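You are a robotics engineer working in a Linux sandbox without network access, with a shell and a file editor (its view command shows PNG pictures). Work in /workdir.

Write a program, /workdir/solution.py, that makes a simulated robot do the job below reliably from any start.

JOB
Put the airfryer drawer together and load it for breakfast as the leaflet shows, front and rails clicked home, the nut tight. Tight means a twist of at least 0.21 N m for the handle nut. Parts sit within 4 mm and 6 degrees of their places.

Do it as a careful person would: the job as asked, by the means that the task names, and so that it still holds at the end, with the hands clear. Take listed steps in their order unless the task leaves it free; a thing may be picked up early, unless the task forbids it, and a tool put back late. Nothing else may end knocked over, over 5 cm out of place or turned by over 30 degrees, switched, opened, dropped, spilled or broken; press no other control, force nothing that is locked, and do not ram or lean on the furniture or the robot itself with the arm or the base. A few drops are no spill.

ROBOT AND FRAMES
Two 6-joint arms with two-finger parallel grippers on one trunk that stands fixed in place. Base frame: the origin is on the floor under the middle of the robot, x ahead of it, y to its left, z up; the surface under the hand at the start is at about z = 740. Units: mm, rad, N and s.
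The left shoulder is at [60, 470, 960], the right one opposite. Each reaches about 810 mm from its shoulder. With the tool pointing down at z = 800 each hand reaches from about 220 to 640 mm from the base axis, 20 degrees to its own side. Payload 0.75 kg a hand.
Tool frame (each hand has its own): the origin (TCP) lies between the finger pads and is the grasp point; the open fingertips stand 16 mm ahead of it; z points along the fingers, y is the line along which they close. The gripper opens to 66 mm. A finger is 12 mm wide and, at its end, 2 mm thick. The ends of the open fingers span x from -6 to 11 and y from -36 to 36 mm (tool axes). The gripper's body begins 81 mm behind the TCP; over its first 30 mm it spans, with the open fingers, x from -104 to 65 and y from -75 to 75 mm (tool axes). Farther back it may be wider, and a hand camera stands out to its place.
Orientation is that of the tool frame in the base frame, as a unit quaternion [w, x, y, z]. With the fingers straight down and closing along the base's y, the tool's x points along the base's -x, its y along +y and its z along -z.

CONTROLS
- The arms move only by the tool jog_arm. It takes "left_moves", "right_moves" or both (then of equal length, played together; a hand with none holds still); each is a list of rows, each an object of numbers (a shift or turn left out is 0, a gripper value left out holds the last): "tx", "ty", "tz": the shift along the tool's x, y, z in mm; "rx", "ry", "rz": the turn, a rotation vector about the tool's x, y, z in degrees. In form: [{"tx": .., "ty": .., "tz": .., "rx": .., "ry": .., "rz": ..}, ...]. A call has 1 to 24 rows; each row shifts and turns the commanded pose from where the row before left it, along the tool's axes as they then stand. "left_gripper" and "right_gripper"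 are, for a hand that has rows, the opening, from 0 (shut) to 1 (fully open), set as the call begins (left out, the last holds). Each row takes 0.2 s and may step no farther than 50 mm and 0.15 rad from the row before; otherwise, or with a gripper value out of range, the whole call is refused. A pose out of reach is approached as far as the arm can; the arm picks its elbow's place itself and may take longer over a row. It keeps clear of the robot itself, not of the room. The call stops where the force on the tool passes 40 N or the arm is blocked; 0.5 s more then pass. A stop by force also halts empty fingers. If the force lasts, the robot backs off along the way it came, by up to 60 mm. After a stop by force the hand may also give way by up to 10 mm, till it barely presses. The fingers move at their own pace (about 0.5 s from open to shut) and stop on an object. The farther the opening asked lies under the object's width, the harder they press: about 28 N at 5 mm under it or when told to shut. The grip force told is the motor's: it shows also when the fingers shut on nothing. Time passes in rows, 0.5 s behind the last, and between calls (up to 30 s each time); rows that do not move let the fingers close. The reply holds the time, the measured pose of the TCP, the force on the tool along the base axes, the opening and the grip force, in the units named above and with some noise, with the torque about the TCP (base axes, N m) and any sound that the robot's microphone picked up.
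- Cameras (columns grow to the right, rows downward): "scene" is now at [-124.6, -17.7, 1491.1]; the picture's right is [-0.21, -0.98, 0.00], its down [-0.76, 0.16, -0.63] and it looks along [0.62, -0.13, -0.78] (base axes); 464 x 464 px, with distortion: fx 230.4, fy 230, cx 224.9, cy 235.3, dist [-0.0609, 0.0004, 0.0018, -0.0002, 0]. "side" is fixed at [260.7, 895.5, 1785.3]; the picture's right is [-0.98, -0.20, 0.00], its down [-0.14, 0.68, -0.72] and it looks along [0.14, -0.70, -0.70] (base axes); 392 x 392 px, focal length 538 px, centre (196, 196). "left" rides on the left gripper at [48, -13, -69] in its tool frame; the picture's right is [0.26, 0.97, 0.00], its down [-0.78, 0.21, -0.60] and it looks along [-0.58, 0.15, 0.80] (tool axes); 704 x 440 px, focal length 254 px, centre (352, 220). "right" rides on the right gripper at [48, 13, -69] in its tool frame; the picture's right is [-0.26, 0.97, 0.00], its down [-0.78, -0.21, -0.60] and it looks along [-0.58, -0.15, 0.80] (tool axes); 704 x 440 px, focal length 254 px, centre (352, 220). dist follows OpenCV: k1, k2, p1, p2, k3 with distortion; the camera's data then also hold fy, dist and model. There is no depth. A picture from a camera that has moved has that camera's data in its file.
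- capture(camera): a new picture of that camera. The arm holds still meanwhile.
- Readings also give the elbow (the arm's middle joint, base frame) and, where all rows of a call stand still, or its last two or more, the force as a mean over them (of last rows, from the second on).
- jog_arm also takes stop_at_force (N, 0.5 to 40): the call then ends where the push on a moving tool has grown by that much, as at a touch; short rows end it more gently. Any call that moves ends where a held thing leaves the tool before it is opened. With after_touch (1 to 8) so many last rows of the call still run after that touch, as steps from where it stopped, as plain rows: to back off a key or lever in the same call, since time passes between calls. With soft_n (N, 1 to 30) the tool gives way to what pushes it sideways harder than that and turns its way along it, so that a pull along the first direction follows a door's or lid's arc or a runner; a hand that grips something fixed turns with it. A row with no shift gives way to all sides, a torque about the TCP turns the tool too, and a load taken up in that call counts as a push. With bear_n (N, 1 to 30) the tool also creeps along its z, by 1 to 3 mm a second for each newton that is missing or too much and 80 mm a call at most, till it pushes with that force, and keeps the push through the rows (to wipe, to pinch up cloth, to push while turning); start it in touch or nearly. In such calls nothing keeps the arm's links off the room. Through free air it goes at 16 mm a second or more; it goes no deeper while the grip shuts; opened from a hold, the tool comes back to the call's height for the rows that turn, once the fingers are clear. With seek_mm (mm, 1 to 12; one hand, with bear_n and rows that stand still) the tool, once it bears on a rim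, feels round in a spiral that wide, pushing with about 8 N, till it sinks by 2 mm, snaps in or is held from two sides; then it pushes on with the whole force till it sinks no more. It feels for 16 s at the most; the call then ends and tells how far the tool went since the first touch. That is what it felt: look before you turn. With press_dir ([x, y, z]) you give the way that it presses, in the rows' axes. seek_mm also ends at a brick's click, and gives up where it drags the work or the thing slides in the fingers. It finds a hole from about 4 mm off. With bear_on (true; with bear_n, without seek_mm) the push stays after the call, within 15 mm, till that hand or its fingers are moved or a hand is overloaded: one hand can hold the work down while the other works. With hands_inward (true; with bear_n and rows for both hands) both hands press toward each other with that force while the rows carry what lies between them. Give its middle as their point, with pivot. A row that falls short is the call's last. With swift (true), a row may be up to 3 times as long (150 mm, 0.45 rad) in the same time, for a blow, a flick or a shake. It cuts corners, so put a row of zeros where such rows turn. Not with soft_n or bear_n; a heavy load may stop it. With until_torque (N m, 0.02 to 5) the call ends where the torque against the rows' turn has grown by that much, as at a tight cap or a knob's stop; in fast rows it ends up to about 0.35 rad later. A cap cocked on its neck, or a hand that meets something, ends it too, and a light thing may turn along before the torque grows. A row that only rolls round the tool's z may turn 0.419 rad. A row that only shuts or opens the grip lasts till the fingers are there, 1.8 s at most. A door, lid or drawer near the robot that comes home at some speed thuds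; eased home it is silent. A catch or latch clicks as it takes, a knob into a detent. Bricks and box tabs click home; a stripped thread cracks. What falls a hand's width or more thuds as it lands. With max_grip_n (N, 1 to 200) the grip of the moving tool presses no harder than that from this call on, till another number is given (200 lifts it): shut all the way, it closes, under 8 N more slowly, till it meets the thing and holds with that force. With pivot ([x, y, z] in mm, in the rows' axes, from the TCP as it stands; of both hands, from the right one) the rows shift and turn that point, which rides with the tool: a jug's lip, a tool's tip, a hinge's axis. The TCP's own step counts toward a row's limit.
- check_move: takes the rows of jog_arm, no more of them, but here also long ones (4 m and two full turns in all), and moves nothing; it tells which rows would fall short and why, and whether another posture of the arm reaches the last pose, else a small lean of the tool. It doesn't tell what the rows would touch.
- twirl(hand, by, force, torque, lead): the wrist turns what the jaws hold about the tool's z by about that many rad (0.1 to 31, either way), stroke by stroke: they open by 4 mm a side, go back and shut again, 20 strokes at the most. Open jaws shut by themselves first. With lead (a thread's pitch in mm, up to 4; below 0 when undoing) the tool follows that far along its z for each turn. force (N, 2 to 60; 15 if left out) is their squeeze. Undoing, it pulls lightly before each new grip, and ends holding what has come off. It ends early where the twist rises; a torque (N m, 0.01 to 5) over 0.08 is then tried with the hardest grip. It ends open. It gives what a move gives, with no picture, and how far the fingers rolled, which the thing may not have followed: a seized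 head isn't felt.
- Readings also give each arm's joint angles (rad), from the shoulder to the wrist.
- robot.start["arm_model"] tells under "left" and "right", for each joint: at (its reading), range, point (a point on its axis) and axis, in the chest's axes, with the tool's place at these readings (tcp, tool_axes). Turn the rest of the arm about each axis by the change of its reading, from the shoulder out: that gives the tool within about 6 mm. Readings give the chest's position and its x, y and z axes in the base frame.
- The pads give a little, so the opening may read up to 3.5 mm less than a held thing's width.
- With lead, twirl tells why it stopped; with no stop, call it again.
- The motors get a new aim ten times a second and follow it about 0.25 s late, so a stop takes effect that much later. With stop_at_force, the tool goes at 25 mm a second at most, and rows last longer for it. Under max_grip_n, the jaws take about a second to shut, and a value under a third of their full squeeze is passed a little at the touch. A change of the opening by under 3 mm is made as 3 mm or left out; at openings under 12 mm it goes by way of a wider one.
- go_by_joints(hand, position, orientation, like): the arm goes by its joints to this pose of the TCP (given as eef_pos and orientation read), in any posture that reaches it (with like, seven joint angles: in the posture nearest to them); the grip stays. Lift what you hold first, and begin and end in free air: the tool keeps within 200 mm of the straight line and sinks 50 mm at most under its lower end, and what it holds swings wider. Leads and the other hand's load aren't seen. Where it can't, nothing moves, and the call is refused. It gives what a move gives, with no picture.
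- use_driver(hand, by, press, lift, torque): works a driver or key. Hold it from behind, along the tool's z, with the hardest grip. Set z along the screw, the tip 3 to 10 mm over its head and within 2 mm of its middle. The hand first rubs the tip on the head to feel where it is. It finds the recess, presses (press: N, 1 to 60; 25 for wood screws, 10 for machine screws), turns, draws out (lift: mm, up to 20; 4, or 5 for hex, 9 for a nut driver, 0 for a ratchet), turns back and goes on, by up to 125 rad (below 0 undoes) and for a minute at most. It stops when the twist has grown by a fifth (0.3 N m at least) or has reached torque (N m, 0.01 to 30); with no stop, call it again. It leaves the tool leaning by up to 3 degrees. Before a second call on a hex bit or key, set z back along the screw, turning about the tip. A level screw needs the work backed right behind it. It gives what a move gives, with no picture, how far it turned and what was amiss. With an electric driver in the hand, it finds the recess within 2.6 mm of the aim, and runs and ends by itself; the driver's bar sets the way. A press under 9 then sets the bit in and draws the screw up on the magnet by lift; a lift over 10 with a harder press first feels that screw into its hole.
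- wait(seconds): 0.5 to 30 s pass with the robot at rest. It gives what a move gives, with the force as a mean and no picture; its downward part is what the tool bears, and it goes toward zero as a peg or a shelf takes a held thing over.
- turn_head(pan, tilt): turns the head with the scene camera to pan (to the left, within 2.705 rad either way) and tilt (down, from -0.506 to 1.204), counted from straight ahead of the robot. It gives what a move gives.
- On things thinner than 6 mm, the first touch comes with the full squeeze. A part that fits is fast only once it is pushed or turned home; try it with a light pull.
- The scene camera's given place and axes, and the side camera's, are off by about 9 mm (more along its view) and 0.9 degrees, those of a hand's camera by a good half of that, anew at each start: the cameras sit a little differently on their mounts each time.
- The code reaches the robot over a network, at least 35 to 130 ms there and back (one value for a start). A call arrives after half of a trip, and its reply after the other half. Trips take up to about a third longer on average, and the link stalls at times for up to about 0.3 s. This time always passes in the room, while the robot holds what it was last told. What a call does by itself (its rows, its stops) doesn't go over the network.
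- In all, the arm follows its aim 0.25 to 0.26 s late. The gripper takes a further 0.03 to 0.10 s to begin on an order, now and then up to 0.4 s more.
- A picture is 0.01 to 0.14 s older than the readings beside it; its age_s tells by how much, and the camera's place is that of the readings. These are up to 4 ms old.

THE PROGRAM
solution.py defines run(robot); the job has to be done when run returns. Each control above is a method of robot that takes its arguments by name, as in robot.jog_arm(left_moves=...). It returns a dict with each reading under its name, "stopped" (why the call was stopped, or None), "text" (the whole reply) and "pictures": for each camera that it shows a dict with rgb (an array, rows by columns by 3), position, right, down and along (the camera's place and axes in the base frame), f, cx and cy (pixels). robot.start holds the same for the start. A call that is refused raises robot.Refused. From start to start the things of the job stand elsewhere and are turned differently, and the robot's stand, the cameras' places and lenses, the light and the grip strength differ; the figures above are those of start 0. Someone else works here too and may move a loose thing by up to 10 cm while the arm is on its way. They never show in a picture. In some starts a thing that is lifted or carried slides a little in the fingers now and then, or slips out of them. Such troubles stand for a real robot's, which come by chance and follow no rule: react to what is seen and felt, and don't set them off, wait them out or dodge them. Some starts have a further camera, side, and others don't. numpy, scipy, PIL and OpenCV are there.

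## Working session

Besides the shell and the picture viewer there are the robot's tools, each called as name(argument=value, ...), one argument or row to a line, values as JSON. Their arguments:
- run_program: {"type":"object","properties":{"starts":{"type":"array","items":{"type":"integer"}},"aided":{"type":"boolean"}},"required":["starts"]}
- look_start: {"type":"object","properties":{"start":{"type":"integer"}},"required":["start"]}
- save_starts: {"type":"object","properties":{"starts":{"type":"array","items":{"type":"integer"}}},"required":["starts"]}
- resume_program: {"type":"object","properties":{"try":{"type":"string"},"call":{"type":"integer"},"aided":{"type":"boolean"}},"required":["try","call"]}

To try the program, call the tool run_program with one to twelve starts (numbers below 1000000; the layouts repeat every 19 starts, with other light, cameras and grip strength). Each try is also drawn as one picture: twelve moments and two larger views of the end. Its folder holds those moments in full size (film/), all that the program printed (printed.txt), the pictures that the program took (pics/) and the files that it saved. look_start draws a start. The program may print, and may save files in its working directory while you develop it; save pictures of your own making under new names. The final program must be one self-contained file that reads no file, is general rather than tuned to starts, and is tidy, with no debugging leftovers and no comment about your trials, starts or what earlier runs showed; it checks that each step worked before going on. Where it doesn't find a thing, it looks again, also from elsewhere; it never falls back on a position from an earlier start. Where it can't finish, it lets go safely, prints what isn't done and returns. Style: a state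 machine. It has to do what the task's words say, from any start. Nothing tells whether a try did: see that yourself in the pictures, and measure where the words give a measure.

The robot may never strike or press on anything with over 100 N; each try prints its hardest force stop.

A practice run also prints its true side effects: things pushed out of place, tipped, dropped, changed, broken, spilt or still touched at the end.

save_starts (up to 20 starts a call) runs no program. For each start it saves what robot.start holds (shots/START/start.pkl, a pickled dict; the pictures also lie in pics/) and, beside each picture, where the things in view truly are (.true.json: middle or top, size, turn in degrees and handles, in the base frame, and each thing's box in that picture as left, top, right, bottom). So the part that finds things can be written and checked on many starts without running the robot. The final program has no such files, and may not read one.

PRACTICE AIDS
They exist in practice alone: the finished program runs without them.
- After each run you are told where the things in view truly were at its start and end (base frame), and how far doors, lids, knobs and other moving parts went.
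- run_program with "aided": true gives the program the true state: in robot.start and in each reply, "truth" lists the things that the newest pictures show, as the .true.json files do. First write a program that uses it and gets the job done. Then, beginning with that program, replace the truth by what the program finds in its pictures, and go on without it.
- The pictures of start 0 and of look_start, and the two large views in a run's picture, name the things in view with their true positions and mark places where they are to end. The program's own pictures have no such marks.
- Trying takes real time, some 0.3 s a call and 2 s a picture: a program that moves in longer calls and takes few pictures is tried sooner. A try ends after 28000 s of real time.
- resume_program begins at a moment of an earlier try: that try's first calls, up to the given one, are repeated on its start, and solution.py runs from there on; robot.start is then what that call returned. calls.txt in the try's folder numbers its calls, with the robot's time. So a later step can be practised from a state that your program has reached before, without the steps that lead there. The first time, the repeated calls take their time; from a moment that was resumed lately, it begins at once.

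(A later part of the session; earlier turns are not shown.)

```bash
cd /workdir; cat src/f_sight.py src/g_world.py
```

```text
# ---------------------------------------------------------------- pictures and the edges in them

BINS = 16

# Colours by their brightness and the logarithms of red over green and green over blue, all beside the board's white.
COLOURS = {'dark': lambda light, red, yellow: (light < .58) & (np.hypot(red, yellow) < .2),
           'black': lambda light, red, yellow: (light < .33) & (np.hypot(red, yellow) < .25),
           'slate': lambda light, red, yellow: (light < .95) & (np.hypot(red + .03, yellow + .06) < .1),
           'grey': lambda light, red, yellow: np.hypot(red + .02, yellow + .03) < .13,
           'red': lambda light, red, yellow: (red > .6) & (yellow < .33),
           'pink': lambda light, red, yellow: (red > .3) & (red < .65) & (yellow > -.02) & (yellow < .25),
           'orange': lambda light, red, yellow: (red > .4) & (yellow > .42),
           'teal': lambda light, red, yellow: red < -.45}


class Picture:
    def __init__(self, data, camera):
        self.camera, self.rgb = camera, np.asarray(data['rgb'])
        self.smooth = cv2.GaussianBlur(self.rgb.astype(np.float32), (0, 0), .6)
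        self.size = np.array(self.rgb.shape[1::-1])
        self.focal = np.array([data['f'], data.get('fy', data['f'])])
        self.middle = np.array([data['cx'], data['cy']]) - .5
        self.bend = data.get('dist')
        grey = self.smooth.mean(2)
        self.grain = max(1.2, 4 * float(np.median(np.abs(grey[1:] - grey[:-1]))))
        self.blind, self._gaps, self._masks = None, None, {}

    def project(self, X):
        """Pixels of points in the camera's frame."""
        xy = X[..., :2] / np.maximum(X[..., 2:], 1.)
        if self.bend is not None:
            k1, k2, p1, p2 = self.bend[:4]
            x, y = np.clip(xy[..., 0], -1.6, 1.6), np.clip(xy[..., 1], -1.6, 1.6)
            r2 = x * x + y * y
            k = 1 + r2 * (k1 + r2 * k2)
            xy = np.stack([x * k + 2 * p1 * x * y + p2 * (r2 + 2 * x * x), y * k + 2 * p2 * x * y + p1 * (r2 + 2 * y * y)], -1)
        return xy * self.focal + self.middle

    def within(self, uv, border=3):
        return np.all((uv > border) & (uv < self.size - 1 - border), -1)

    def colour_at(self, uv):
        uv = np.clip(np.round(uv).astype(int), 0, self.size - 1)
        return self.smooth[uv[..., 1], uv[..., 0]]

    def free(self, uv):
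        """Whether pixels lie in the picture and outside its blind spots."""
        if self.blind is None:
            return self.within(uv)
        pixel = np.clip(uv + .5, 0, self.size - 1).astype(int)
        return self.within(uv) & ~self.blind[pixel[..., 1], pixel[..., 0]]

    def shows(self, colour, uv, slack=0):
        """Whether there is a colour at pixels, or within slack of them."""
        if (colour, slack) not in self._masks:
            rgb = (self.smooth + 2) / self.camera.white
            mask = COLOURS[colour](rgb.mean(2), np.log(rgb[..., 0] / rgb[..., 1]), np.log(rgb[..., 1] / rgb[..., 2]))
            if colour == 'grey':
                mask &= self.gaps.min(0) < 9
            self._masks[colour, slack] = cv2.dilate(mask.astype(np.uint8), np.ones((2 * slack + 1,) * 2)) > 0
        pixel = np.clip(uv + .5, 0, self.size - 1).astype(int)
        return self._masks[colour, slack][pixel[..., 1], pixel[..., 0]]

    def edges_across(self, uv, normal, tone, reach):
        """For each pixel, the places along its normal where an edge crosses, and how clear each is."""
        s = np.arange(-reach - 1, reach + 1.01, .5)
        profile = 0
        for aside in (-1.5, 0, 1.5):
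            p = ((uv + aside * normal[:, ::-1] * [-1, 1])[:, None] + s[:, None] * normal[:, None]).astype(np.float32)
            profile = profile + cv2.remap(self.smooth, p, None, cv2.INTER_LINEAR, borderMode=cv2.BORDER_REPLICATE) / 3
        step = profile[:, 2:] - profile[:, :-2]
        light = step.mean(2)
        hue = np.linalg.norm(step - light[..., None], axis=2)
        g = np.hypot(np.where(light * tone[:, None] > 0, .3 * light, light), .8 * hue)
        before, here, after = g[:, :-2], g[:, 1:-1], g[:, 2:]
        place = s[2:-2] + .5 * np.clip(.5 * (before - after) / np.minimum(before - 2 * here + after, -1e-6), -.5, .5)
        contrast = here / (self.grain + .04 * profile[:, 2:-2].mean(2))
        return place, ((here > before) & (here >= after)) * contrast ** 2 / (1 + contrast ** 2)

    @property
    def gaps(self):
        """Each pixel's distance to the next edge: by the way to its light side, then by its direction alone."""
        if self._gaps is None:
            dx, dy = (cv2.Sobel(self.smooth, cv2.CV_32F, *way, scale=.125) for way in ((1, 0), (0, 1)))
            best = np.argmax(dx * dx + dy * dy, 2)[..., None]
            scale = 100 / (self.grain + .04 * self.smooth.mean(2))
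            dx, dy = (np.take_along_axis(d, best, 2)[..., 0] * scale for d in (dx, dy))
            edge = cv2.Canny(*(np.clip(d, -3e4, 3e4).astype(np.int16) for d in (dx, dy)), 90, 140, L2gradient=True) > 0
            turn = np.arctan2(dy, dx) * BINS / (2 * np.pi)
            gaps = [cv2.distanceTransform((~(edge & (np.abs(wrap(turn - b, BINS)) < .9))).astype(np.uint8), cv2.DIST_L2, 3)
                    for b in range(BINS)]
            self._gaps = np.minimum(gaps + [np.minimum(gaps[b], gaps[b - BINS // 2]) for b in range(BINS)], 60)
        return self._gaps

    def match(self, edges, poses, blur):
        """How well edges lie on the picture's own, for each of many poses of their frame in the camera's."""
        scores = []
        for T in np.array_split(poses.astype(np.float32), len(poses) // 2000 + 1):
            turn = T[:, :3, :3].transpose(0, 2, 1)
            X = edges.point.astype(np.float32) @ turn + T[:, None, :3, 3]
            across = np.cross(X, edges.along.astype(np.float32) @ turn)
            across *= np.sign(np.sum(across * (edges.out.astype(np.float32) @ turn), -1, keepdims=True))
            way = np.round(np.arctan2(across[..., 1], across[..., 0]) * BINS / (2 * np.pi)).astype(int)
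            layer = np.where(edges.tone == 0, BINS + way % BINS, (way + (edges.tone > 0) * (BINS // 2)) % BINS)
            uv = self.project(X)
            pixel = np.clip(uv + .5, 0, self.size - 1).astype(int)
            near = np.exp(-.5 * np.square(self.gaps[layer, pixel[..., 1], pixel[..., 0]] / blur))
            scores.append(np.where(self.free(uv), near, .35) @ edges.weight / edges.weight.sum())
        return np.concatenate(scores)


class Edges:
    """Samples of edges in some frame: each one's point, direction, way out of the part, tone and weight."""

    def __init__(self, point, along, out, tone, weight):
        self.point, self.along, self.out, self.tone, self.weight = point, along, out, tone, weight

    def __len__(self):
        return len(self.point)

    def pick(self, chosen):
        return Edges(self.point[chosen], self.along[chosen], self.out[chosen], self.tone[chosen], self.weight[chosen])

    def thinned(self, most):
        """At most so many samples of equal weight."""
        total = np.cumsum(self.weight)
        if len(self) <= most:
            return self
        few = self.pick(np.searchsorted(total, (np.arange(most) + .5) / most * total[-1]))
        few.weight = np.full(most, total[-1] / most)
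        return few

    def moved(self, T):
        return Edges(apply(T, self.point), self.along @ T[:3, :3].T, self.out @ T[:3, :3].T, self.tone, self.weight)

    @staticmethod
    def joined(many):
        return Edges(*(np.concatenate([getattr(e, key) for e in many]) for key in ('point', 'along', 'out', 'tone', 'weight')))


def edges_of(shape, eye, focal):
    """The edges that a shape shows to an eye in its frame, weighted by their length in pixels."""
    view = eye - shape.point
    first, second = np.sum(unit(view) * shape.n1, 1), np.sum(unit(view) * shape.n2, 1)
    mark = shape.sharp < 0
    crease = (first > 0) & (second > 0) & (shape.sharp > 0)
    pixels = focal * shape.length * np.linalg.norm(np.cross(unit(view), shape.along), axis=1) / np.linalg.norm(view, axis=1)
    edges = Edges(shape.point, shape.along, shape.n1 * ~mark[:, None] + shape.n2, np.where(crease, 0, shape.tone),
                  np.where(crease, shape.sharp, 1) * shape.weight * np.minimum(pixels, 8) / 8)
    edges = edges.pick(np.where(mark, first > .15, crease | (first * second < 0)))
    return edges.pick(~shape.hides(eye, edges.point))


def finger_edges(width, eye):
    """The edges of both fingers in the tool's frame, but for the inner ones of a finger that turns its face away."""
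    rows = []
    for k in (1, -1):
        for n, (a, b, out) in enumerate(FINGER_EDGES):
            if n == 2 or k * eye[1] < width / 2 - 8:
                for t in np.linspace(.04, .96, 5 if n == 0 else 14):
                    rows.append(np.r_[(a + (b - a) * t + [0, width / 2, 0]) * [1, k, 1], unit(b - a) * [1, k, 1], out])
    rows = np.array(rows)
    return Edges(rows[:, :3], rows[:, 3:6], rows[:, 6:], np.full(len(rows), -1), np.ones(len(rows)))


class Trace:
    """The edges of one frame in one picture, as the filter now has them, and the picture's edges beside them."""

    def __init__(self, picture, frame, edges, reach=0):
        C, room = picture.camera.T, edges.moved(frame.T)
        X = apply(inv(C), room.point)
        uv = picture.project(X)
        along = unit(picture.project(X + .1 * room.along @ C[:3, :3]) - uv)
        normal = along[:, ::-1] * [-1, 1]
        normal *= np.sign(np.sum(normal * (picture.project(X + .1 * room.out @ C[:3, :3]) - uv), 1) + 1e-12)[:, None]
        slope = picture.focal[0] / X[:, 2:] * np.c_[normal, -np.sum(normal * X[:, :2], 1) / X[:, 2]] @ C[:3, :3].T
        self.J, self.weight, self.uv = np.c_[slope, np.cross(room.point - CENTRE, slope)], edges.weight, uv
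        self.G = frame.motion() - picture.camera.motion()
        if reach:
            self.place, self.clear = picture.edges_across(uv, normal, edges.tone, reach)

    def doubt(self, P):
        """By how many pixels the edges may be off."""
        return np.sqrt(np.average(np.sum(self.J @ (self.G @ P @ self.G.T) * self.J, 1), weights=self.weight))

    def pull(self, shift, blur):
        """Where the picture's edges draw each sample from the given shift, and how surely."""
        off = self.place - shift[:, None]
        near = self.clear * np.exp(-.5 * np.square(off / blur))
        total = near.sum(1)
        return shift + (near * off).sum(1) / (total + 1e-9), total / (total + .15)


def fit(known, picture, edges, start=None, doubt=None):
    """Updates the filter so that the edges of some frames lie on the picture's; tells what share of each does."""
    prior, frames = known.x.copy(), list(edges)
    if start is not None:
        known.x = start.copy()
    blurs = np.array([np.clip(doubt or Trace(picture, f, edges[f]).doubt(known.P), 1.2, 7) for f in frames])
    while True:
        traces = [Trace(picture, f, edges[f], int(2.5 * b + 1.5)) for f, b in zip(frames, blurs)]
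        G = np.vstack([t.G for t in traces])
        cross = known.P @ G.T
        S, linear, shift = G @ cross, G @ (known.x - prior), np.zeros(len(G))
        for _ in range(4):
            H, b, support = np.zeros((len(G), len(G))), np.zeros(len(G)), {}
            for k, (frame, trace, blur) in enumerate(zip(frames, traces, blurs)):
                own = slice(6 * k, 6 * k + 6)
                target, sure = trace.pull(trace.J @ shift[own], blur)
                support[frame] = float(np.average(sure, weights=trace.weight))
                weight = sure * trace.weight / blur ** 2 / (1 + trace.weight.sum() / 150)
                H[own, own], b[own] = trace.J.T @ (trace.J * weight[:, None]), trace.J.T @ (weight * target)
            gain = np.linalg.inv(np.eye(len(G)) + H @ S)
            change = cross @ (gain @ (b + H @ linear))
            shift = G @ change - linear
        known.x = prior + change
        if blurs.max() <= .8:
            P = known.P - cross @ gain @ H @ cross.T
            known.P = (P + P.T) / 2
            return support
        blurs = np.maximum(blurs * .72, .8)
# ---------------------------------------------------------------- the world: hands, parts, and looking at them

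AIM_PIXEL = np.array([0., -.38, 1.])


class World:
    def __init__(self, robot):
        self.rig, self.known, self.rng = Rig(robot), Filter(), np.random.default_rng(0)
        self.hands = {side: Hand(self.known, arm) for side, arm in self.rig.arms.items()}
        self.scene_camera = None
        self.board, self.pan, self.front, self.handle, self.nut, self.plate = (Thing(self.known, *what) for what in (
            ('board', 'grey'), ('pan', 'dark'), ('front', 'dark'), ('handle', 'slate'), ('nut', 'red'), ('plate', 'black')))
        self.moulds = [Thing(self.known, 'mould', colour) for colour in ('teal', 'teal', 'orange', 'orange')]
        self.rails = [Thing(self.known, 'rail', 'grey') for _ in range(2)]
        self.spits = [Thing(self.known, 'spit', 'pink') for _ in range(4)]
        self.parts = [self.pan, self.front, self.plate, self.nut, *self.moulds, *self.spits, self.handle, *self.rails]

    @property
    def things(self):
        return [thing for thing in [self.board] + self.parts if thing.found]

    def other(self, hand):
        return self.hands['left' if hand.arm.side == 'right' else 'right']

    # room

    def obstacles(self, but=(), hand=None):
        """Shapes and poses of all that is known, but for some things, what sits on them, and a hand with its load."""
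        def left_out(frame):
            return frame is not None and (frame in but or frame is hand or left_out(frame.parent))
        bodies = [(thing.shape, thing.T) for thing in self.things if not left_out(thing)]
        return bodies + [body for each in self.hands.values() if each is not hand for body in each.bodies()]

    def room(self, bodies, obstacles, need=30.):
        """How far bodies keep from obstacles, the table and what stands behind the board; not told exactly below need."""
        least = 30.
        for shape, T in bodies:
            corners = apply(T, shape.all)
            least = min(least, corners[:, 2].min() - TABLE_TOP)
            if self.board.found:
                behind = apply(inv(self.board.T), corners)
                least = min(least, np.min(BOARD_HALF[1] + 95 + .3 * behind[:, 2] - behind[:, 1]))
            for other, B in obstacles:
                if least < need < 30:
                    return least
                least = gap(shape, T, other, B, least) if least > 0 else least
        return least

    # pictures

    def take(self, hand=None):
        """A picture from a hand's camera, or from the head's."""
        name = hand.arm.side if hand else 'scene'
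        data = self.rig.call('capture', camera=name)['pictures'][name]
        C = pose(data['position'], square_up(np.c_[data['right'], data['down'], data['along']]))
        if hand:
            hand.arm.see(C @ inv(hand.mount))
        elif self.scene_camera is None:
            self.scene_camera = Camera(self.known, C, spread(9., .8))
        for each in self.hands.values():
            each.catch_up()
        camera = hand.camera if hand else self.scene_camera
        camera.picture = Picture(data, camera)
        return camera.picture

    def in_view(self, picture, thing):
        """The edges of a thing that a picture should show."""
        C, T = picture.camera.T, thing.T
        edges = edges_of(thing.shape, apply(inv(T), C[:3, 3]), picture.focal[0])
        X = apply(inv(C) @ T, edges.point)
        edges = edges.pick((X[:, 2] > 25) & picture.within(picture.project(X)))
        blinds = [(other.shape, other.T, -.25) for other in self.things if other is not thing]
        for hand in self.hands.values():
            blinds += [(shape, B, 1.) for shape, B in hand.bodies()[:2 if picture.camera is hand.camera else 4]]
        for shape, B, margin in blinds:
            if len(edges):
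                edges = edges.pick(~shape.hides(apply(inv(B), C[:3, 3]), apply(inv(B) @ T, edges.point), margin))
        return edges.thinned(260) if len(edges) else edges

    def views(self, hand, target, distance, heights=(90, 75, 60), rolls=range(0, 360, 20)):
        """Poses of the tool from which its camera has target clear of the fingers, with their joint angles."""
        aim = unit(hand.camera.local[:3, :3] @ AIM_PIXEL)
        side = unit(np.cross(aim, UP))
        for height in heights:
            for bearing in range(0, 360, 30) if height < 90 else (0,):
                out = rz(bearing * DEG) @ ry(-height * DEG)[:, 0]
                level = rz(bearing * DEG)[:, 1]
                R0 = np.c_[-out, level, np.cross(-out, level)] @ np.c_[aim, side, np.cross(aim, side)].T
                for roll in rolls:
                    R = rot(out * roll * DEG) @ R0
                    T = pose(target + out * distance - R @ hand.camera.local[:3, 3], R)
                    q = hand.joints_for(T)
                    if hand.arm.reaches(T, q, 8):
                        yield T, q, (height, bearing)
```

```bash
cd /workdir; cat src/h_find.py
```

```text
# ---------------------------------------------------------------- following and finding things in pictures

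FAIR, SURE = .58, .73


def nudged(poses, d):
    """Many poses, each with its own nudge."""
    out = np.array(np.broadcast_to(poses, (len(d), 4, 4)))
    out[:, :3, :3] = Rotation.from_rotvec(d[:, 3:]).as_matrix() @ out[:, :3, :3]
    out[:, :3, 3] += d[:, :3]
    return out


def distinct(points, scores, apart, most):
    """The indices of the best few that lie apart from each other; points has a row of numbers for each."""
    order, chosen = np.argsort(-scores), []
    while len(order) and len(chosen) < most:
        chosen.append(order[0])
        order = order[np.linalg.norm(points[order] - points[order[0]], axis=1) > apart]
    return np.array(chosen, int)


def best_fit(known, picture, edges, starts, doubt):
    """Fits from each of several starts, and keeps the fit with the most support."""
    before, results = (known.x, known.P), []
    for start in starts:
        known.x, known.P = before[0].copy(), before[1].copy()
        support = fit(known, picture, edges, start, doubt)
        results.append((sum(support[f] * edges[f].weight.sum() for f in edges), known.x, known.P, support))
    _, known.x, known.P, support = max(results, key=lambda result: result[0])
    return support


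def acquire(world, picture, edges):
    """Fits edges that may be far off, all by the same motion: many such motions are tried first."""
    known, C = world.known, picture.camera.T
    G = next(iter(edges)).motion() - picture.camera.motion()
    S = G @ known.P @ G.T + np.diag(spread(.01, .001) ** 2)
    root = np.linalg.cholesky(S)
    room = Edges.joined([e.moved(pose(-CENTRE) @ frame.T) for frame, e in edges.items()]).thinned(90)
    draws = world.rng.normal(size=(4000, 6)) * 1.2
    for blur, step in ((9, .45), (6, .3), (4, .2), (3, .12), (2, 0)):
        scores = picture.match(room, inv(C) @ nudged(pose(CENTRE), draws @ root.T), blur) - .004 * np.sum(draws ** 2, 1)
        best = draws[distinct(draws, scores, .8, 25 if step else 3)]
        draws = np.vstack([best, np.repeat(best, 60, 0) + world.rng.normal(size=(60 * len(best), 6)) * step])
    return best_fit(known, picture, edges, [known.x + known.P @ G.T @ np.linalg.solve(S, root @ d) for d in best], 2.5)


def track(world, picture):
    """Fits all that a picture should show, and tells the support for each such thing. If they don't fit well,
    it tries what comes of doubting the camera's place."""
    known, results = world.known, []
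    before = known.x.copy(), known.P.copy()
    for doubted in (False, True):
        if doubted:
            known.x, known.P = before
            known.loosen(picture.camera.parent.drift, spread(7., 1.5))
        seen = register(world, picture)
        loose = [sighting for thing, sighting in seen.items() if not thing.carried]
        evidence, amount = sum(each.evidence for each in loose), sum(each.amount for each in loose)
        results.append((evidence - doubted * (4 + .03 * amount), known.x, known.P, seen))
        if evidence >= .27 * amount or picture.camera.parent is None:
            break
    _, known.x, known.P, seen = max(results, key=lambda result: result[0])
    return seen


def register(world, picture):
    def in_view():
        edges = {thing: world.in_view(picture, thing) for thing in world.things}
        return {thing: e for thing, e in edges.items() if e.weight.sum() > 6}

    known, edges = world.known, in_view()
    loose = {thing: e for thing, e in edges.items() if not thing.carried}
    if not loose or min(Trace(picture, thing, e).doubt(known.P) for thing, e in loose.items()) < 3.5:
        return settle_on(known, picture, edges, None)
    before = known.x.copy(), known.P.copy()
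    acquire(world, picture, loose)
    start, edges = known.x, in_view()
    known.x, known.P = before
    return settle_on(known, picture, edges, 2., start)


def settle_on(known, picture, edges, doubt, start=None):
    """Fits edges, leaving out the things that get no support."""
    before, seen = (known.x.copy(), known.P.copy()), {}
    while edges:
        support = fit(known, picture, edges, start, doubt)
        seen.update({thing: Sighting(share, edges[thing].weight.sum()) for thing, share in support.items()})
        if min(support.values()) > .4:
            break
        known.x, known.P = before[0].copy(), before[1].copy()
        edges = {thing: e for thing, e in edges.items() if support[thing] > .4}
    return seen


class Sighting:
    """What share of a thing's edges a picture bore out, and how much edge there was to see."""

    def __init__(self, share, amount):
        self.share, self.amount, self.evidence = share, amount, (share - .45) * amount


def on_top(world, kind, rest, x, y, yaw):
    """The poses of a part that lies at these places: on the board, on the table, or across the board's edge."""
    n, B = len(x), world.board.T
    poses = nudged(rest, np.c_[np.zeros((n, 5)), yaw])
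    poses[:, :3, 3] = Rotation.from_rotvec(np.outer(yaw, UP)).apply(rest[:3, 3]) + np.c_[x, y, np.full(n, BOARD_TOP)]
    local = apply(inv(B), np.c_[x, y, np.full(n, BOARD_TOP)])[:, :2]
    axis = np.argmax(np.abs(local) - BOARD_HALF, 1)
    beyond = np.max(np.abs(local) - BOARD_HALF, 1)
    out = B[:3, axis].T * np.sign(local[np.arange(n), axis])[:, None]
    corners = apply(rest, kind.shape.all)
    foot = Rotation.from_rotvec(np.outer(-yaw, UP)).apply(out) @ corners[corners[:, 2] < 3].T
    step = BOARD_TOP - TABLE_TOP
    across = (beyond > 0) & (beyond + foot.min(1) < 0)
    tilt = np.where(across, np.arcsin(step / np.maximum(beyond + foot.max(1), 2 * step)), 0)
    hinge = np.c_[x, y, np.full(n, BOARD_TOP)] - out * beyond[:, None]
    turn = Rotation.from_rotvec(np.cross(UP, out) * tilt[:, None])
    poses[:, :3, :3], poses[:, :3, 3] = turn.as_matrix() @ poses[:, :3, :3], hinge + turn.apply(poses[:, :3, 3] - hinge)
    poses[:, 2, 3] -= step * ((beyond > 0) & ~across)
    if kind is KINDS['spit']:
        poses[:, 2, 3] += RACK_RISE * (np.abs(local - RACK_MIDDLE) < RACK_HALF).all(1)
    return poses


def resting_doubt(world, thing, T):
    """How unsure a part's pose is that was just seen or put there; near the board's edge it may be tilted."""
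    corners = apply(inv(world.board.T) @ T, thing.shape.all)
    beyond = np.max(np.abs(corners[:, :2]) - BOARD_HALF, 1)
    if beyond.min() < 8 and beyond.max() > -3:
        return spread((4, 4, 2), (*[min(8, 300 / thing.shape.radius)] * 2, 4))
    return spread((4, 4, .3), (.5, .5, 4))


def rate(picture, kind, poses, blur):
    """How well a part matches a picture in each of many poses."""
    seen_as = inv(picture.camera.T) @ poses
    eyes = -np.einsum('nji,nj->ni', seen_as[:, :3, :3], seen_as[:, :3, 3]) - kind.middle
    keys = np.round(np.c_[unit(eyes) * 3.5, 2 * np.log(np.linalg.norm(eyes, axis=1))]).astype(int)
    keys, group = np.unique(keys, axis=0, return_inverse=True)
    scores = np.zeros(len(poses))
    for k, key in enumerate(map(tuple, keys)):
        if key not in kind.shape.views:
            eye = kind.middle + unit(np.add(key[:3], .01)) * np.exp(key[3] / 2)
            kind.shape.views[key] = edges_of(kind.shape, eye, 100.).thinned(56)
        members = np.flatnonzero(group.ravel() == k)
        scores[members] = picture.match(kind.shape.views[key], seen_as[members], blur)
    return scores


def coloured(picture, thing, poses):
    """Whether most spots of a part are in plain view, and have its colour, in each of many poses."""
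    seen_as = inv(picture.camera.T) @ poses
    X = thing.kind.spots @ seen_as[:, :3, :3].transpose(0, 2, 1) + seen_as[:, None, :3, 3]
    uv = picture.project(X)
    free = picture.free(uv) & (X[..., 2] > 30)
    right = picture.shows(thing.colour, uv) & free
    return (free.mean(1) > .55) & (right.sum(1) >= .7 * free.sum(1))


def candidates(world, picture, thing, centre, radius):
    """The few poses within radius of centre in which a part matches a picture best."""
    kind, found = thing.kind, []
    scale = np.linalg.norm(picture.camera.T[:3, 3] - centre) / picture.focal[0]
    step = np.clip(kind.shape.radius / 8, 5, 12) * np.clip(scale, .7, 1.3)
    grid = np.mgrid[-radius:radius + 1:step, -radius:radius + 1:step].reshape(2, -1).T
    grid = grid[np.linalg.norm(grid, axis=1) <= radius] + centre[:2]
    for rest, period in kind.rests:
        turn = 1.2 * step / kind.shape.radius
        inside = np.c_[grid, np.full(len(grid), BOARD_TOP + apply(rest, kind.spots.mean(0))[2])]
        X = apply(inv(picture.camera.T), inside)
        near = grid[picture.free(picture.project(X)) & (X[:, 2] > 30) & picture.shows(thing.colour, picture.project(X), 3)]
        yaws = np.arange(0, max(period, 1e-3), turn)
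        draws = np.c_[np.repeat(near, len(yaws), 0), np.tile(yaws, len(near))]
        for shrink, most in ((.5, 30), (.3, 12), (.15, 6), (0, 3)):
            if not len(draws):
                break
            poses = on_top(world, kind, rest, *draws.T)
            right = coloured(picture, thing, poses)
            draws, poses = draws[right], poses[right]
            if not len(draws):
                break
            scores = rate(picture, kind, poses, max(1.3, 1.3 * shrink * step / scale))
            cycle = draws[:, 2] * 2 * np.pi / max(period, 1e-3) * (period > 0)
            best = distinct(np.c_[draws[:, :2], 30 * np.cos(cycle), 30 * np.sin(cycle)], scores, 1.5 * step, most)
            if not shrink:
                found += [(scores[k], poses[k]) for k in best]
            noise = world.rng.normal(size=(40 * len(best), 3)) * shrink * [step, step, turn * (period > 0)]
            draws = np.vstack([draws[best], np.repeat(draws[best], 40, 0) + noise])
    found.sort(key=lambda each: -each[0])
    return [T for score, T in found[:4] if score > max(.36, found[0][0] - .2)]


def try_poses(world, picture, thing, poses, least=FAIR, doubt=resting_doubt, parent=None, plain=.55):
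    """Fits a part from each of some poses, and keeps the best fit, if that is a good one."""
    known, others = world.known, [other for other in world.things if other not in (thing, world.board) and not other.rides_on(thing)]
    before, results = (known.x.copy(), known.P.copy(), thing.nominal, thing.parent, thing.found), []
    for T in poses:
        thing.put(T if parent is None else inv(parent.T) @ T, doubt(world, thing, T), parent)
        edges = world.in_view(picture, thing)
        whole = edges_of(thing.shape, apply(inv(T), picture.camera.T[:3, 3]), picture.focal[0]).weight.sum()
        if edges.weight.sum() > max(5, plain * whole):
            sighting = Sighting(fit(known, picture, {thing: edges}, doubt=2.5)[thing], edges.weight.sum())
            rivals = [other for other in others if parent is None and gap(thing.shape, thing.T, other.shape, other.T, 0) < -3]
            if sighting.share > least and all(other.best.share < min(SURE, sighting.share) for other in rivals):
                results.append((sighting, rivals, (known.x.copy(), known.P.copy(), thing.nominal, parent, True)))
        known.x, known.P = before[0].copy(), before[1].copy()
    sighting, rivals, state = max(results, key=lambda result: result[0].evidence, default=(None, [], before))
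    known.x, known.P, thing.nominal, thing.parent, thing.found = state
    thing.best = sighting or thing.best
    for other in rivals:
        other.found = False
    return sighting


def find(world, picture, thing, centre, radius, least=FAIR):
    """Searches a picture for a part that lies within radius of centre, and has at least so much support."""
    picture.blind = blind_spots(world, picture, thing)
    poses = candidates(world, picture, thing, centre, radius)
    picture.blind = None
    if thing.found and np.linalg.norm(thing.middle[:2] - centre[:2]) < radius:
        poses = [thing.T] + [T for T in poses if not thing.kind.alike(T, thing.T)]
    return try_poses(world, picture, thing, poses, least)


def blind_spots(world, picture, but):
    """The pixels that are taken by the hands and by known parts."""
    C, mask = picture.camera.T, np.zeros(picture.size[::-1], np.uint8)
    bodies = [(thing.shape, thing.T) for thing in world.parts
              if thing.found and thing is not but and (thing.parent or thing.best.share >= SURE or thing.kind is getattr(but, 'kind', None))]
    for hand in world.hands.values():
        bodies += hand.bodies()[:2 if picture.camera is hand.camera else 4]
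    for shape, T in bodies:
        for corners in shape.corners:
            X = apply(inv(C) @ T, corners)
            if X[:, 2].max() > 20:
                X[:, 2] = np.maximum(X[:, 2], 3)
                cv2.fillConvexPoly(mask, cv2.convexHull(np.clip(picture.project(X), -9e3, 9e3).astype(np.int32)), 1)
    return mask > 0


def take_white(world, picture):
    """Tells a picture the colour of the board in it."""
    grid = np.mgrid[-440:441:20, -155:156:20, 0:1].reshape(3, -1).T
    X = apply(inv(picture.camera.T) @ world.board.T, grid)
    picture.blind = blind_spots(world, picture, None)
    uv = picture.project(X)
    colours = picture.colour_at(uv[picture.free(uv) & (X[:, 2] > 30)])
    picture.blind = None
    if len(colours) > 15:
        picture.camera.white = np.median(colours[colours.min(1) >= np.median(colours.min(1))], 0)


def find_board(world, picture):
    """The board lies across the robot's view, with its rack on the right."""
    known, board = world.known, world.board
    x, y, yaw = (a.ravel() for a in np.mgrid[340:640:10, -340:300:14, -112:-67:2.5])
    poses = nudged(pose((0, 0, BOARD_TOP)), np.c_[x, y, np.zeros((len(x), 3)), yaw * DEG])
    edges = edges_of(board.shape, np.array([0, -600., 700.]), 100.).thinned(80)
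    scores = picture.match(edges, inv(picture.camera.T) @ poses, 3.)
    before, results = (known.x.copy(), known.P.copy()), []
    for k in distinct(np.c_[x, y, 7 * yaw], scores, 30, 6):
        board.put(poses[k], spread((30, 30, .1), (.03, .03, 3)))
        share = fit(known, picture, {board: world.in_view(picture, board)}, doubt=4.)[board]
        results.append((share, known.x, known.P, poses[k]))
        known.x, known.P = before[0].copy(), before[1].copy()
    share, known.x, known.P, board.nominal = max(results, key=lambda result: result[0])
    return share


def take_stock(world, picture, parts):
    """Checks loose parts against a picture, and searches it for those that are missing or in doubt."""
    seen = track(world, picture)
    take_white(world, picture)
    middle = world.board.T[:3, 3] if picture.camera.parent is None else np.r_[picture.camera.T[:2, 3], BOARD_TOP]
    for part in parts:
        if part in seen and seen[part].amount > .8 * part.best.amount:
            if not find(world, picture, part, part.middle, 25) and seen[part].share < .5:
                part.found = False
        if not part.found or part.best.share < SURE:
            find(world, picture, part, middle, 560, part.best.share + .06 if part.found else FAIR)
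```

```bash
cd /workdir; cat src/i_move.py src/j_grasp.py src/k_hands.py
```

```text
# ---------------------------------------------------------------- moving a hand among the things

def blend(A, B, t):
    return nudge(A, between(A, B) * t)


def lifted(T, height):
    return pose(height * UP) @ T


def apart(A, B):
    """How far two poses are apart, a turn counting as its way at 100 mm."""
    d = between(A, B)
    return max(np.linalg.norm(d[:3]), 100 * np.linalg.norm(d[3:]))


class Mover:
    """Takes one hand to true poses, and looks through its camera."""

    def __init__(self, world, hand):
        self.world, self.hand, self.arm = world, hand, hand.arm

    def bodies(self, T):
        """The hand and its load with the tool at T."""
        shift = T @ inv(self.hand.T)
        return self.hand.bodies(T) + [(thing.shape, shift @ thing.T) for thing in self.world.things if thing.rides_on(self.hand)]

    def joints(self, T):
        """The joint angles for T, which is first drawn toward the shoulder if it's too far away."""
        while self.arm.stretch(T) > 596:
            T = pose(2 * unit((self.arm.shoulder - apply(T, (0, 0, -HAND))) * [1, 1, .2])) @ T
        return self.hand.joints_for(T)

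    def sampled(self, a, b, step):
        n = int(max(apart(self.arm.forward(a), self.arm.forward(b)) / step, np.abs(b - a).max() * 150 / step)) + 1
        return list(np.linspace(a, b, n + 1)[1:])

    def route(self, goal, step):
        """A free way to the joint angles goal, as low as may be."""
        world, hand = self.world, self.hand
        obstacles = world.obstacles(hand=hand)
        ends = [hand.T, hand.pose_at(goal)]
        rooms = [world.room(self.bodies(T), obstacles) for T in ends]

        def free(q):
            T = hand.pose_at(q)
            need = min(20., *(room - 1 + .12 * apart(T, end) for room, end in zip(rooms, ends)))
            return world.room(self.bodies(T), obstacles, need) >= need

        low = min(T[2, 3] for T in ends)
        for height in (0, low + 35, low + 70, low + 110, low + 160, 1080):
            stops = [np.clip(self.arm.solve(self.arm.forward(self.joints(lifted(T, height - T[2, 3]))), q), JOINT_LOW, JOINT_HIGH)
                     if height > T[2, 3] else q for T, q in zip(ends, (self.arm.q, goal))]
            stops = [self.arm.q, *stops, goal]
            path = [q for a, b in zip(stops, stops[1:]) if a is not b for q in self.sampled(a, b, step) + [b]]
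            if all(free(q) for q in path[::max(1, int(24 / step))]):
                return path
        raise Trouble(f'the {self.arm.side} hand has no free way')

    def travel(self, T, q=None):
        """Goes to T through free air."""
        path = self.route(self.hand.joints_for(T) if q is None else q, 22. if self.hand.held else 36.)
        stopped = self.arm.follow(path, settle=True)
        if stopped:
            raise Trouble(f'the {self.arm.side} hand was stopped on its way: {stopped}')

    def line(self, goal, step):
        """The joint angles along a straight line from the tool's pose to goal."""
        start, path = self.hand.T, [self.arm.q]
        n = int(apart(start, goal) / step) + 1
        for k in range(1, n + 1):
            path.append(self.hand.joints_for(blend(start, goal, k / n), path[-1]))
        return path[1:]

    def glide(self, goal, step=10., settle=True, **how):
        """Goes straight to goal; tells why it was stopped, if it was."""
        return self.arm.follow(self.line(goal, step), settle=settle, **how)

    def come_to(self, goal, within=.7, tries=4):
        """Goes to a goal nearby until the readings agree with it."""
        for _ in range(tries):
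            if apart(self.hand.T, goal) < within or self.glide(goal, 6.):
                break
        return apart(self.hand.T, goal)

    def park(self):
        """Holds the hand up at its own side, out of the other's way."""
        T = pose((450, -430 * self.arm.sign, 1150), ry(-80 * DEG) @ DOWN)
        if apart(self.arm.forward(self.arm.q), T) > 40:
            self.travel(T, self.arm.solve(T))

    def face(self, target, distance, heights=(90, 75, 60), across=None):
        """Turns the camera on target, with the picture's width along the direction across if one is given."""
        world, hand = self.world, self.hand

        def cost(view):
            T, q, (height, _) = view
            wide = T[:3, :3] @ hand.camera.local[:3, 0]
            askew = 0 if across is None else 2 * np.arccos(min(1, abs(wide @ across)))
            return abs(heights[0] - height) / 25 + askew + .4 * abs(q[3]) + .25 * np.abs(q - self.arm.q).sum()

        obstacles = world.obstacles(hand=hand)
        for T, q, _ in sorted(world.views(hand, target, distance, heights), key=cost)[:40]:
            if world.room(self.bodies(T), obstacles, 20) >= 20:
                self.travel(T, q)
                return True
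        return False

    def watch(self, part, base):
        """Puts the camera where it can best tell how a part stands to the one that is to take it, if it can."""
        world, hand, now = self.world, self.hand, self.arm.q
        obstacles, other, options = world.obstacles(hand=hand), world.other(hand).bodies(), {}
        for distance in (230, 310, 400):
            views = world.views(hand, (part.middle + base.middle) / 2, distance, (28, 42, 58), range(0, 360, 45))
            for T, q, way in sorted(views, key=lambda view: np.abs(view[1] - now).sum() + 2 * abs(view[1][3])):
                if (way in options or q[4] < .3 or abs(q[3]) > 1.9 or world.room(hand.bodies(T), obstacles, 25) < 25
                        or least_gap(hand.bodies(T), other, 70) < 70):
                    continue
                self.arm.q = q
                options[way] = (np.log(vagueness(world, hand.camera.picture, part, base)) + .05 * np.abs(q - now).sum(), T, q)
                self.arm.q = now
            if len(options) > 5:
                break
        if options:
            self.travel(*min(options.values(), key=lambda option: option[0])[1:])


def vagueness(world, picture, part, base):
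    """About how far off a picture from its camera's present place would leave the part's foot, sideways of base."""
    at = np.c_[np.eye(3), -skew(part.T[:3, 3] - CENTRE)][:2]
    total = 0
    for thing in (part, base):
        about = np.linalg.inv(twist(thing.middle))
        H = about.T @ np.diag(spread(4., 3.) ** -2.) @ about
        edges = world.in_view(picture, thing)
        if len(edges):
            J = Trace(picture, thing, edges).J
            H += J.T @ (J * edges.weight[:, None]) / (1 + edges.weight.sum() / 60)
        total += np.trace(at @ np.linalg.solve(H, at.T))
    return np.sqrt(total)
# ---------------------------------------------------------------- ways to hold the parts

PAD = np.array([1.5, 0., 10.])


class Grasp:
    """The tool's pose in a part's frame, with the pads on point and closing along across."""

    def __init__(self, point, across, tilt, width, spare, cost=0., squeeze=200.):
        along = rot(across * tilt * DEG) @ -UP
        R = np.c_[np.cross(across, along), across, along]
        self.T, self.point = pose(point - R @ PAD, R), np.array(point, float)
        self.width, self.opening, self.squeeze = width, min(OPEN, width + spare), squeeze
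        self.tilt, self.cost = tilt, cost + (tilt / 40) ** 2


def pinches(points, directions, width, spare, most=50, cost=lambda point: 0., **how):
    return [Grasp(point, k * across, tilt, width, spare, cost(point), **how) for point in points for across in directions
            for k in (1, -1) for tilt in range(-most, most + 1, 10)]


AROUND = [rz(a * DEG) @ EX for a in range(0, 180, 15)]
GRASPS = {
    'front': pinches([(0, y, 77) for y in (0, -25, 25)], [EX], 19.6, 14, cost=lambda point: abs(point[1]) / 30),
    'handle': pinches([(32, 0, 9.5)], [EY], 24.4, 16),
    'nut': pinches([(0, 0, 10)], AROUND, 29.4, 16),
    'plate': pinches([(0, 0, 39)], [EX], 7.8, 20) + pinches([(0, 0, 39)], [EY], 29.2, 18, cost=lambda point: .3),
    'mould': pinches([(0, 0, 37)], AROUND, 45., 21),
    'rail': pinches([(x, 0, 11) for x in (0, -40, 40)], [EY], 11., 16, cost=lambda point: abs(point[0]) / 40),
    'spit': pinches([(0, y, 0) for y in (0, -20, 20)], [EX], 22., 10, cost=lambda point: abs(point[1]) / 20, squeeze=4.)}


def strain(hand, T):
    """How awkward it is for a hand to be at T, or None if it can't."""
    q = hand.joints_for(T)
    stretch = hand.arm.stretch(hand.arm.forward(q))
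    if hand.arm.stretch(T) > 620 or stretch > 594 or np.any(q < JOINT_LOW + .1) or np.any(q > JOINT_HIGH - .1):
        return None
    return (max(0, stretch - 540) / 50) ** 2 + (q[3] / 1.5) ** 2 + (q[5] / 3) ** 4 + (max(0, .6 - q[4]) / .3) ** 2


def backed(T, way):
    return T @ pose((0, 0, -way))


def choose(world, part, targets, hands, rise):
    """The easiest way for one hand to take a part from where it lies and to lower it onto one of the targets."""
    options = []
    for hand in hands:
        for grasp in GRASPS[part.kind.name]:
            here = strain(hand, part.T @ grasp.T)
            if here is not None:
                for target in targets:
                    there = [strain(hand, lifted(target, h) @ grasp.T) for h in (0, rise)]
                    if None not in there:
                        options.append((grasp.cost + .5 * here + there[0], len(options), hand, grasp, target))
    for cost, _, hand, grasp, target in sorted(options):
        bodies = [(thing.shape, thing.T) for thing in world.things]
        if all(world.room(hand.bodies(backed(part.T @ grasp.T, way), grasp.opening), bodies, 1.) >= 1. for way in (0, 25)):
            bodies = [(thing.shape, target if thing is part else thing.T) for thing in world.things]
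            if world.room(hand.bodies(target @ grasp.T, grasp.width + 6), bodies, .5) >= .5:
                return cost, hand, grasp, target
    return None
# ---------------------------------------------------------------- taking and setting down

class Worker(Mover):
    """A hand that takes parts and sets them down, watching them through its camera."""

    grasp = mate = None

    def look(self):
        self.picture = self.world.take(self.hand)
        self.seen = track(self.world, self.picture)
        return self.seen

    def look_both(self):
        self.mate.look()
        self.look()

    def doubt_hold(self, share=1.):
        """After a touch, the held part may have moved in the fingers."""
        part = self.hand.held
        part.loosen(share * hinged(spread((1., .3, 1.), (2., 3., 1.)), part.local[:3, 3] - PAD))
        self.hand.catch_up(.15 * share)

    def spot(self, part):
        """Makes sure of a loose part before the hand."""
        self.look()
        take_white(self.world, self.picture)
        if not find(self.world, self.picture, part, part.middle, 20):
            raise Trouble(f'the {part.name} is not where it was')

    def pick(self, part, grasp):
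        hand, arm = self.hand, self.arm
        arm.grip(grasp.opening)
        self.travel(backed(part.T @ grasp.T, 85))
        self.spot(part)
        self.glide(backed(part.T @ grasp.T, 25))
        self.look()
        self.come_to(backed(part.T @ grasp.T, 20), 1.)
        self.glide(part.T @ grasp.T, 5.)
        self.come_to(part.T @ grasp.T, 1.2, 2)
        arm.grip(0, grasp.squeeze)
        if abs(arm.width - grasp.width + 1) > 4:
            raise Trouble(f'the fingers did not get the {part.name}')
        self.take_hold(part, grasp)
        self.glide(lifted(hand.T, 30), 6.)
        hand.catch_up(.1)
        self.look()

    def take_hold(self, part, grasp):
        """The pads have centred the part and turned it square to them."""
        local = inv(self.hand.T) @ part.T
        point, across = apply(local, grasp.point), local[:3, :3] @ grasp.T[:3, 1]
        R = rot(np.cross(across, EY)) @ local[:3, :3]
        local = pose(point * [1, 0, 1] - R @ grasp.point, R)
        part.put(local, hinged(spread((1.5, .4, 1.5), (2., 3., 1.)), local[:3, 3] - point * [1, 0, 1]), self.hand)
        self.hand.held, self.grasp = part, grasp

    def tool_for(self, T):
        return T @ inv(self.hand.held.local)

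    def line_up(self, target, within=1.2, tries=3):
        """Brings the held part to a pose that is told anew after each look."""
        for _ in range(tries):
            self.come_to(self.tool_for(target()), .9 * within, 3)
            self.look_both()
            if apart(self.hand.held.T, target()) < within:
                return True
        return False

    def let_go(self, parent=None, sigma=spread(1.5, 1.5), spare=10.):
        part = self.hand.held
        T = part.T
        self.arm.grip(self.grasp.width + spare)
        part.put(T if parent is None else inv(parent.T) @ T, sigma, parent)
        self.hand.held = None
        self.hand.catch_up(.1)

    def bring_over(self, seat, entry, base):
        """Takes the held part to just above the height at which it first meets its seat."""
        part = self.hand.held
        self.travel(self.tool_for(lifted(seat(), entry + 22)))
        self.look()
        self.mate.watch(part, base)
        self.look_both()
        self.line_up(lambda: lifted(seat(), entry + 5))

    def seek(self, force, width):
        self.arm.bear(force, self.hand.T[:3, :3].T @ -UP, seek_mm=width)
        self.doubt_hold()

    def withdraw(self, way=60.):
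        self.glide(backed(self.hand.T, way), 12.)
```

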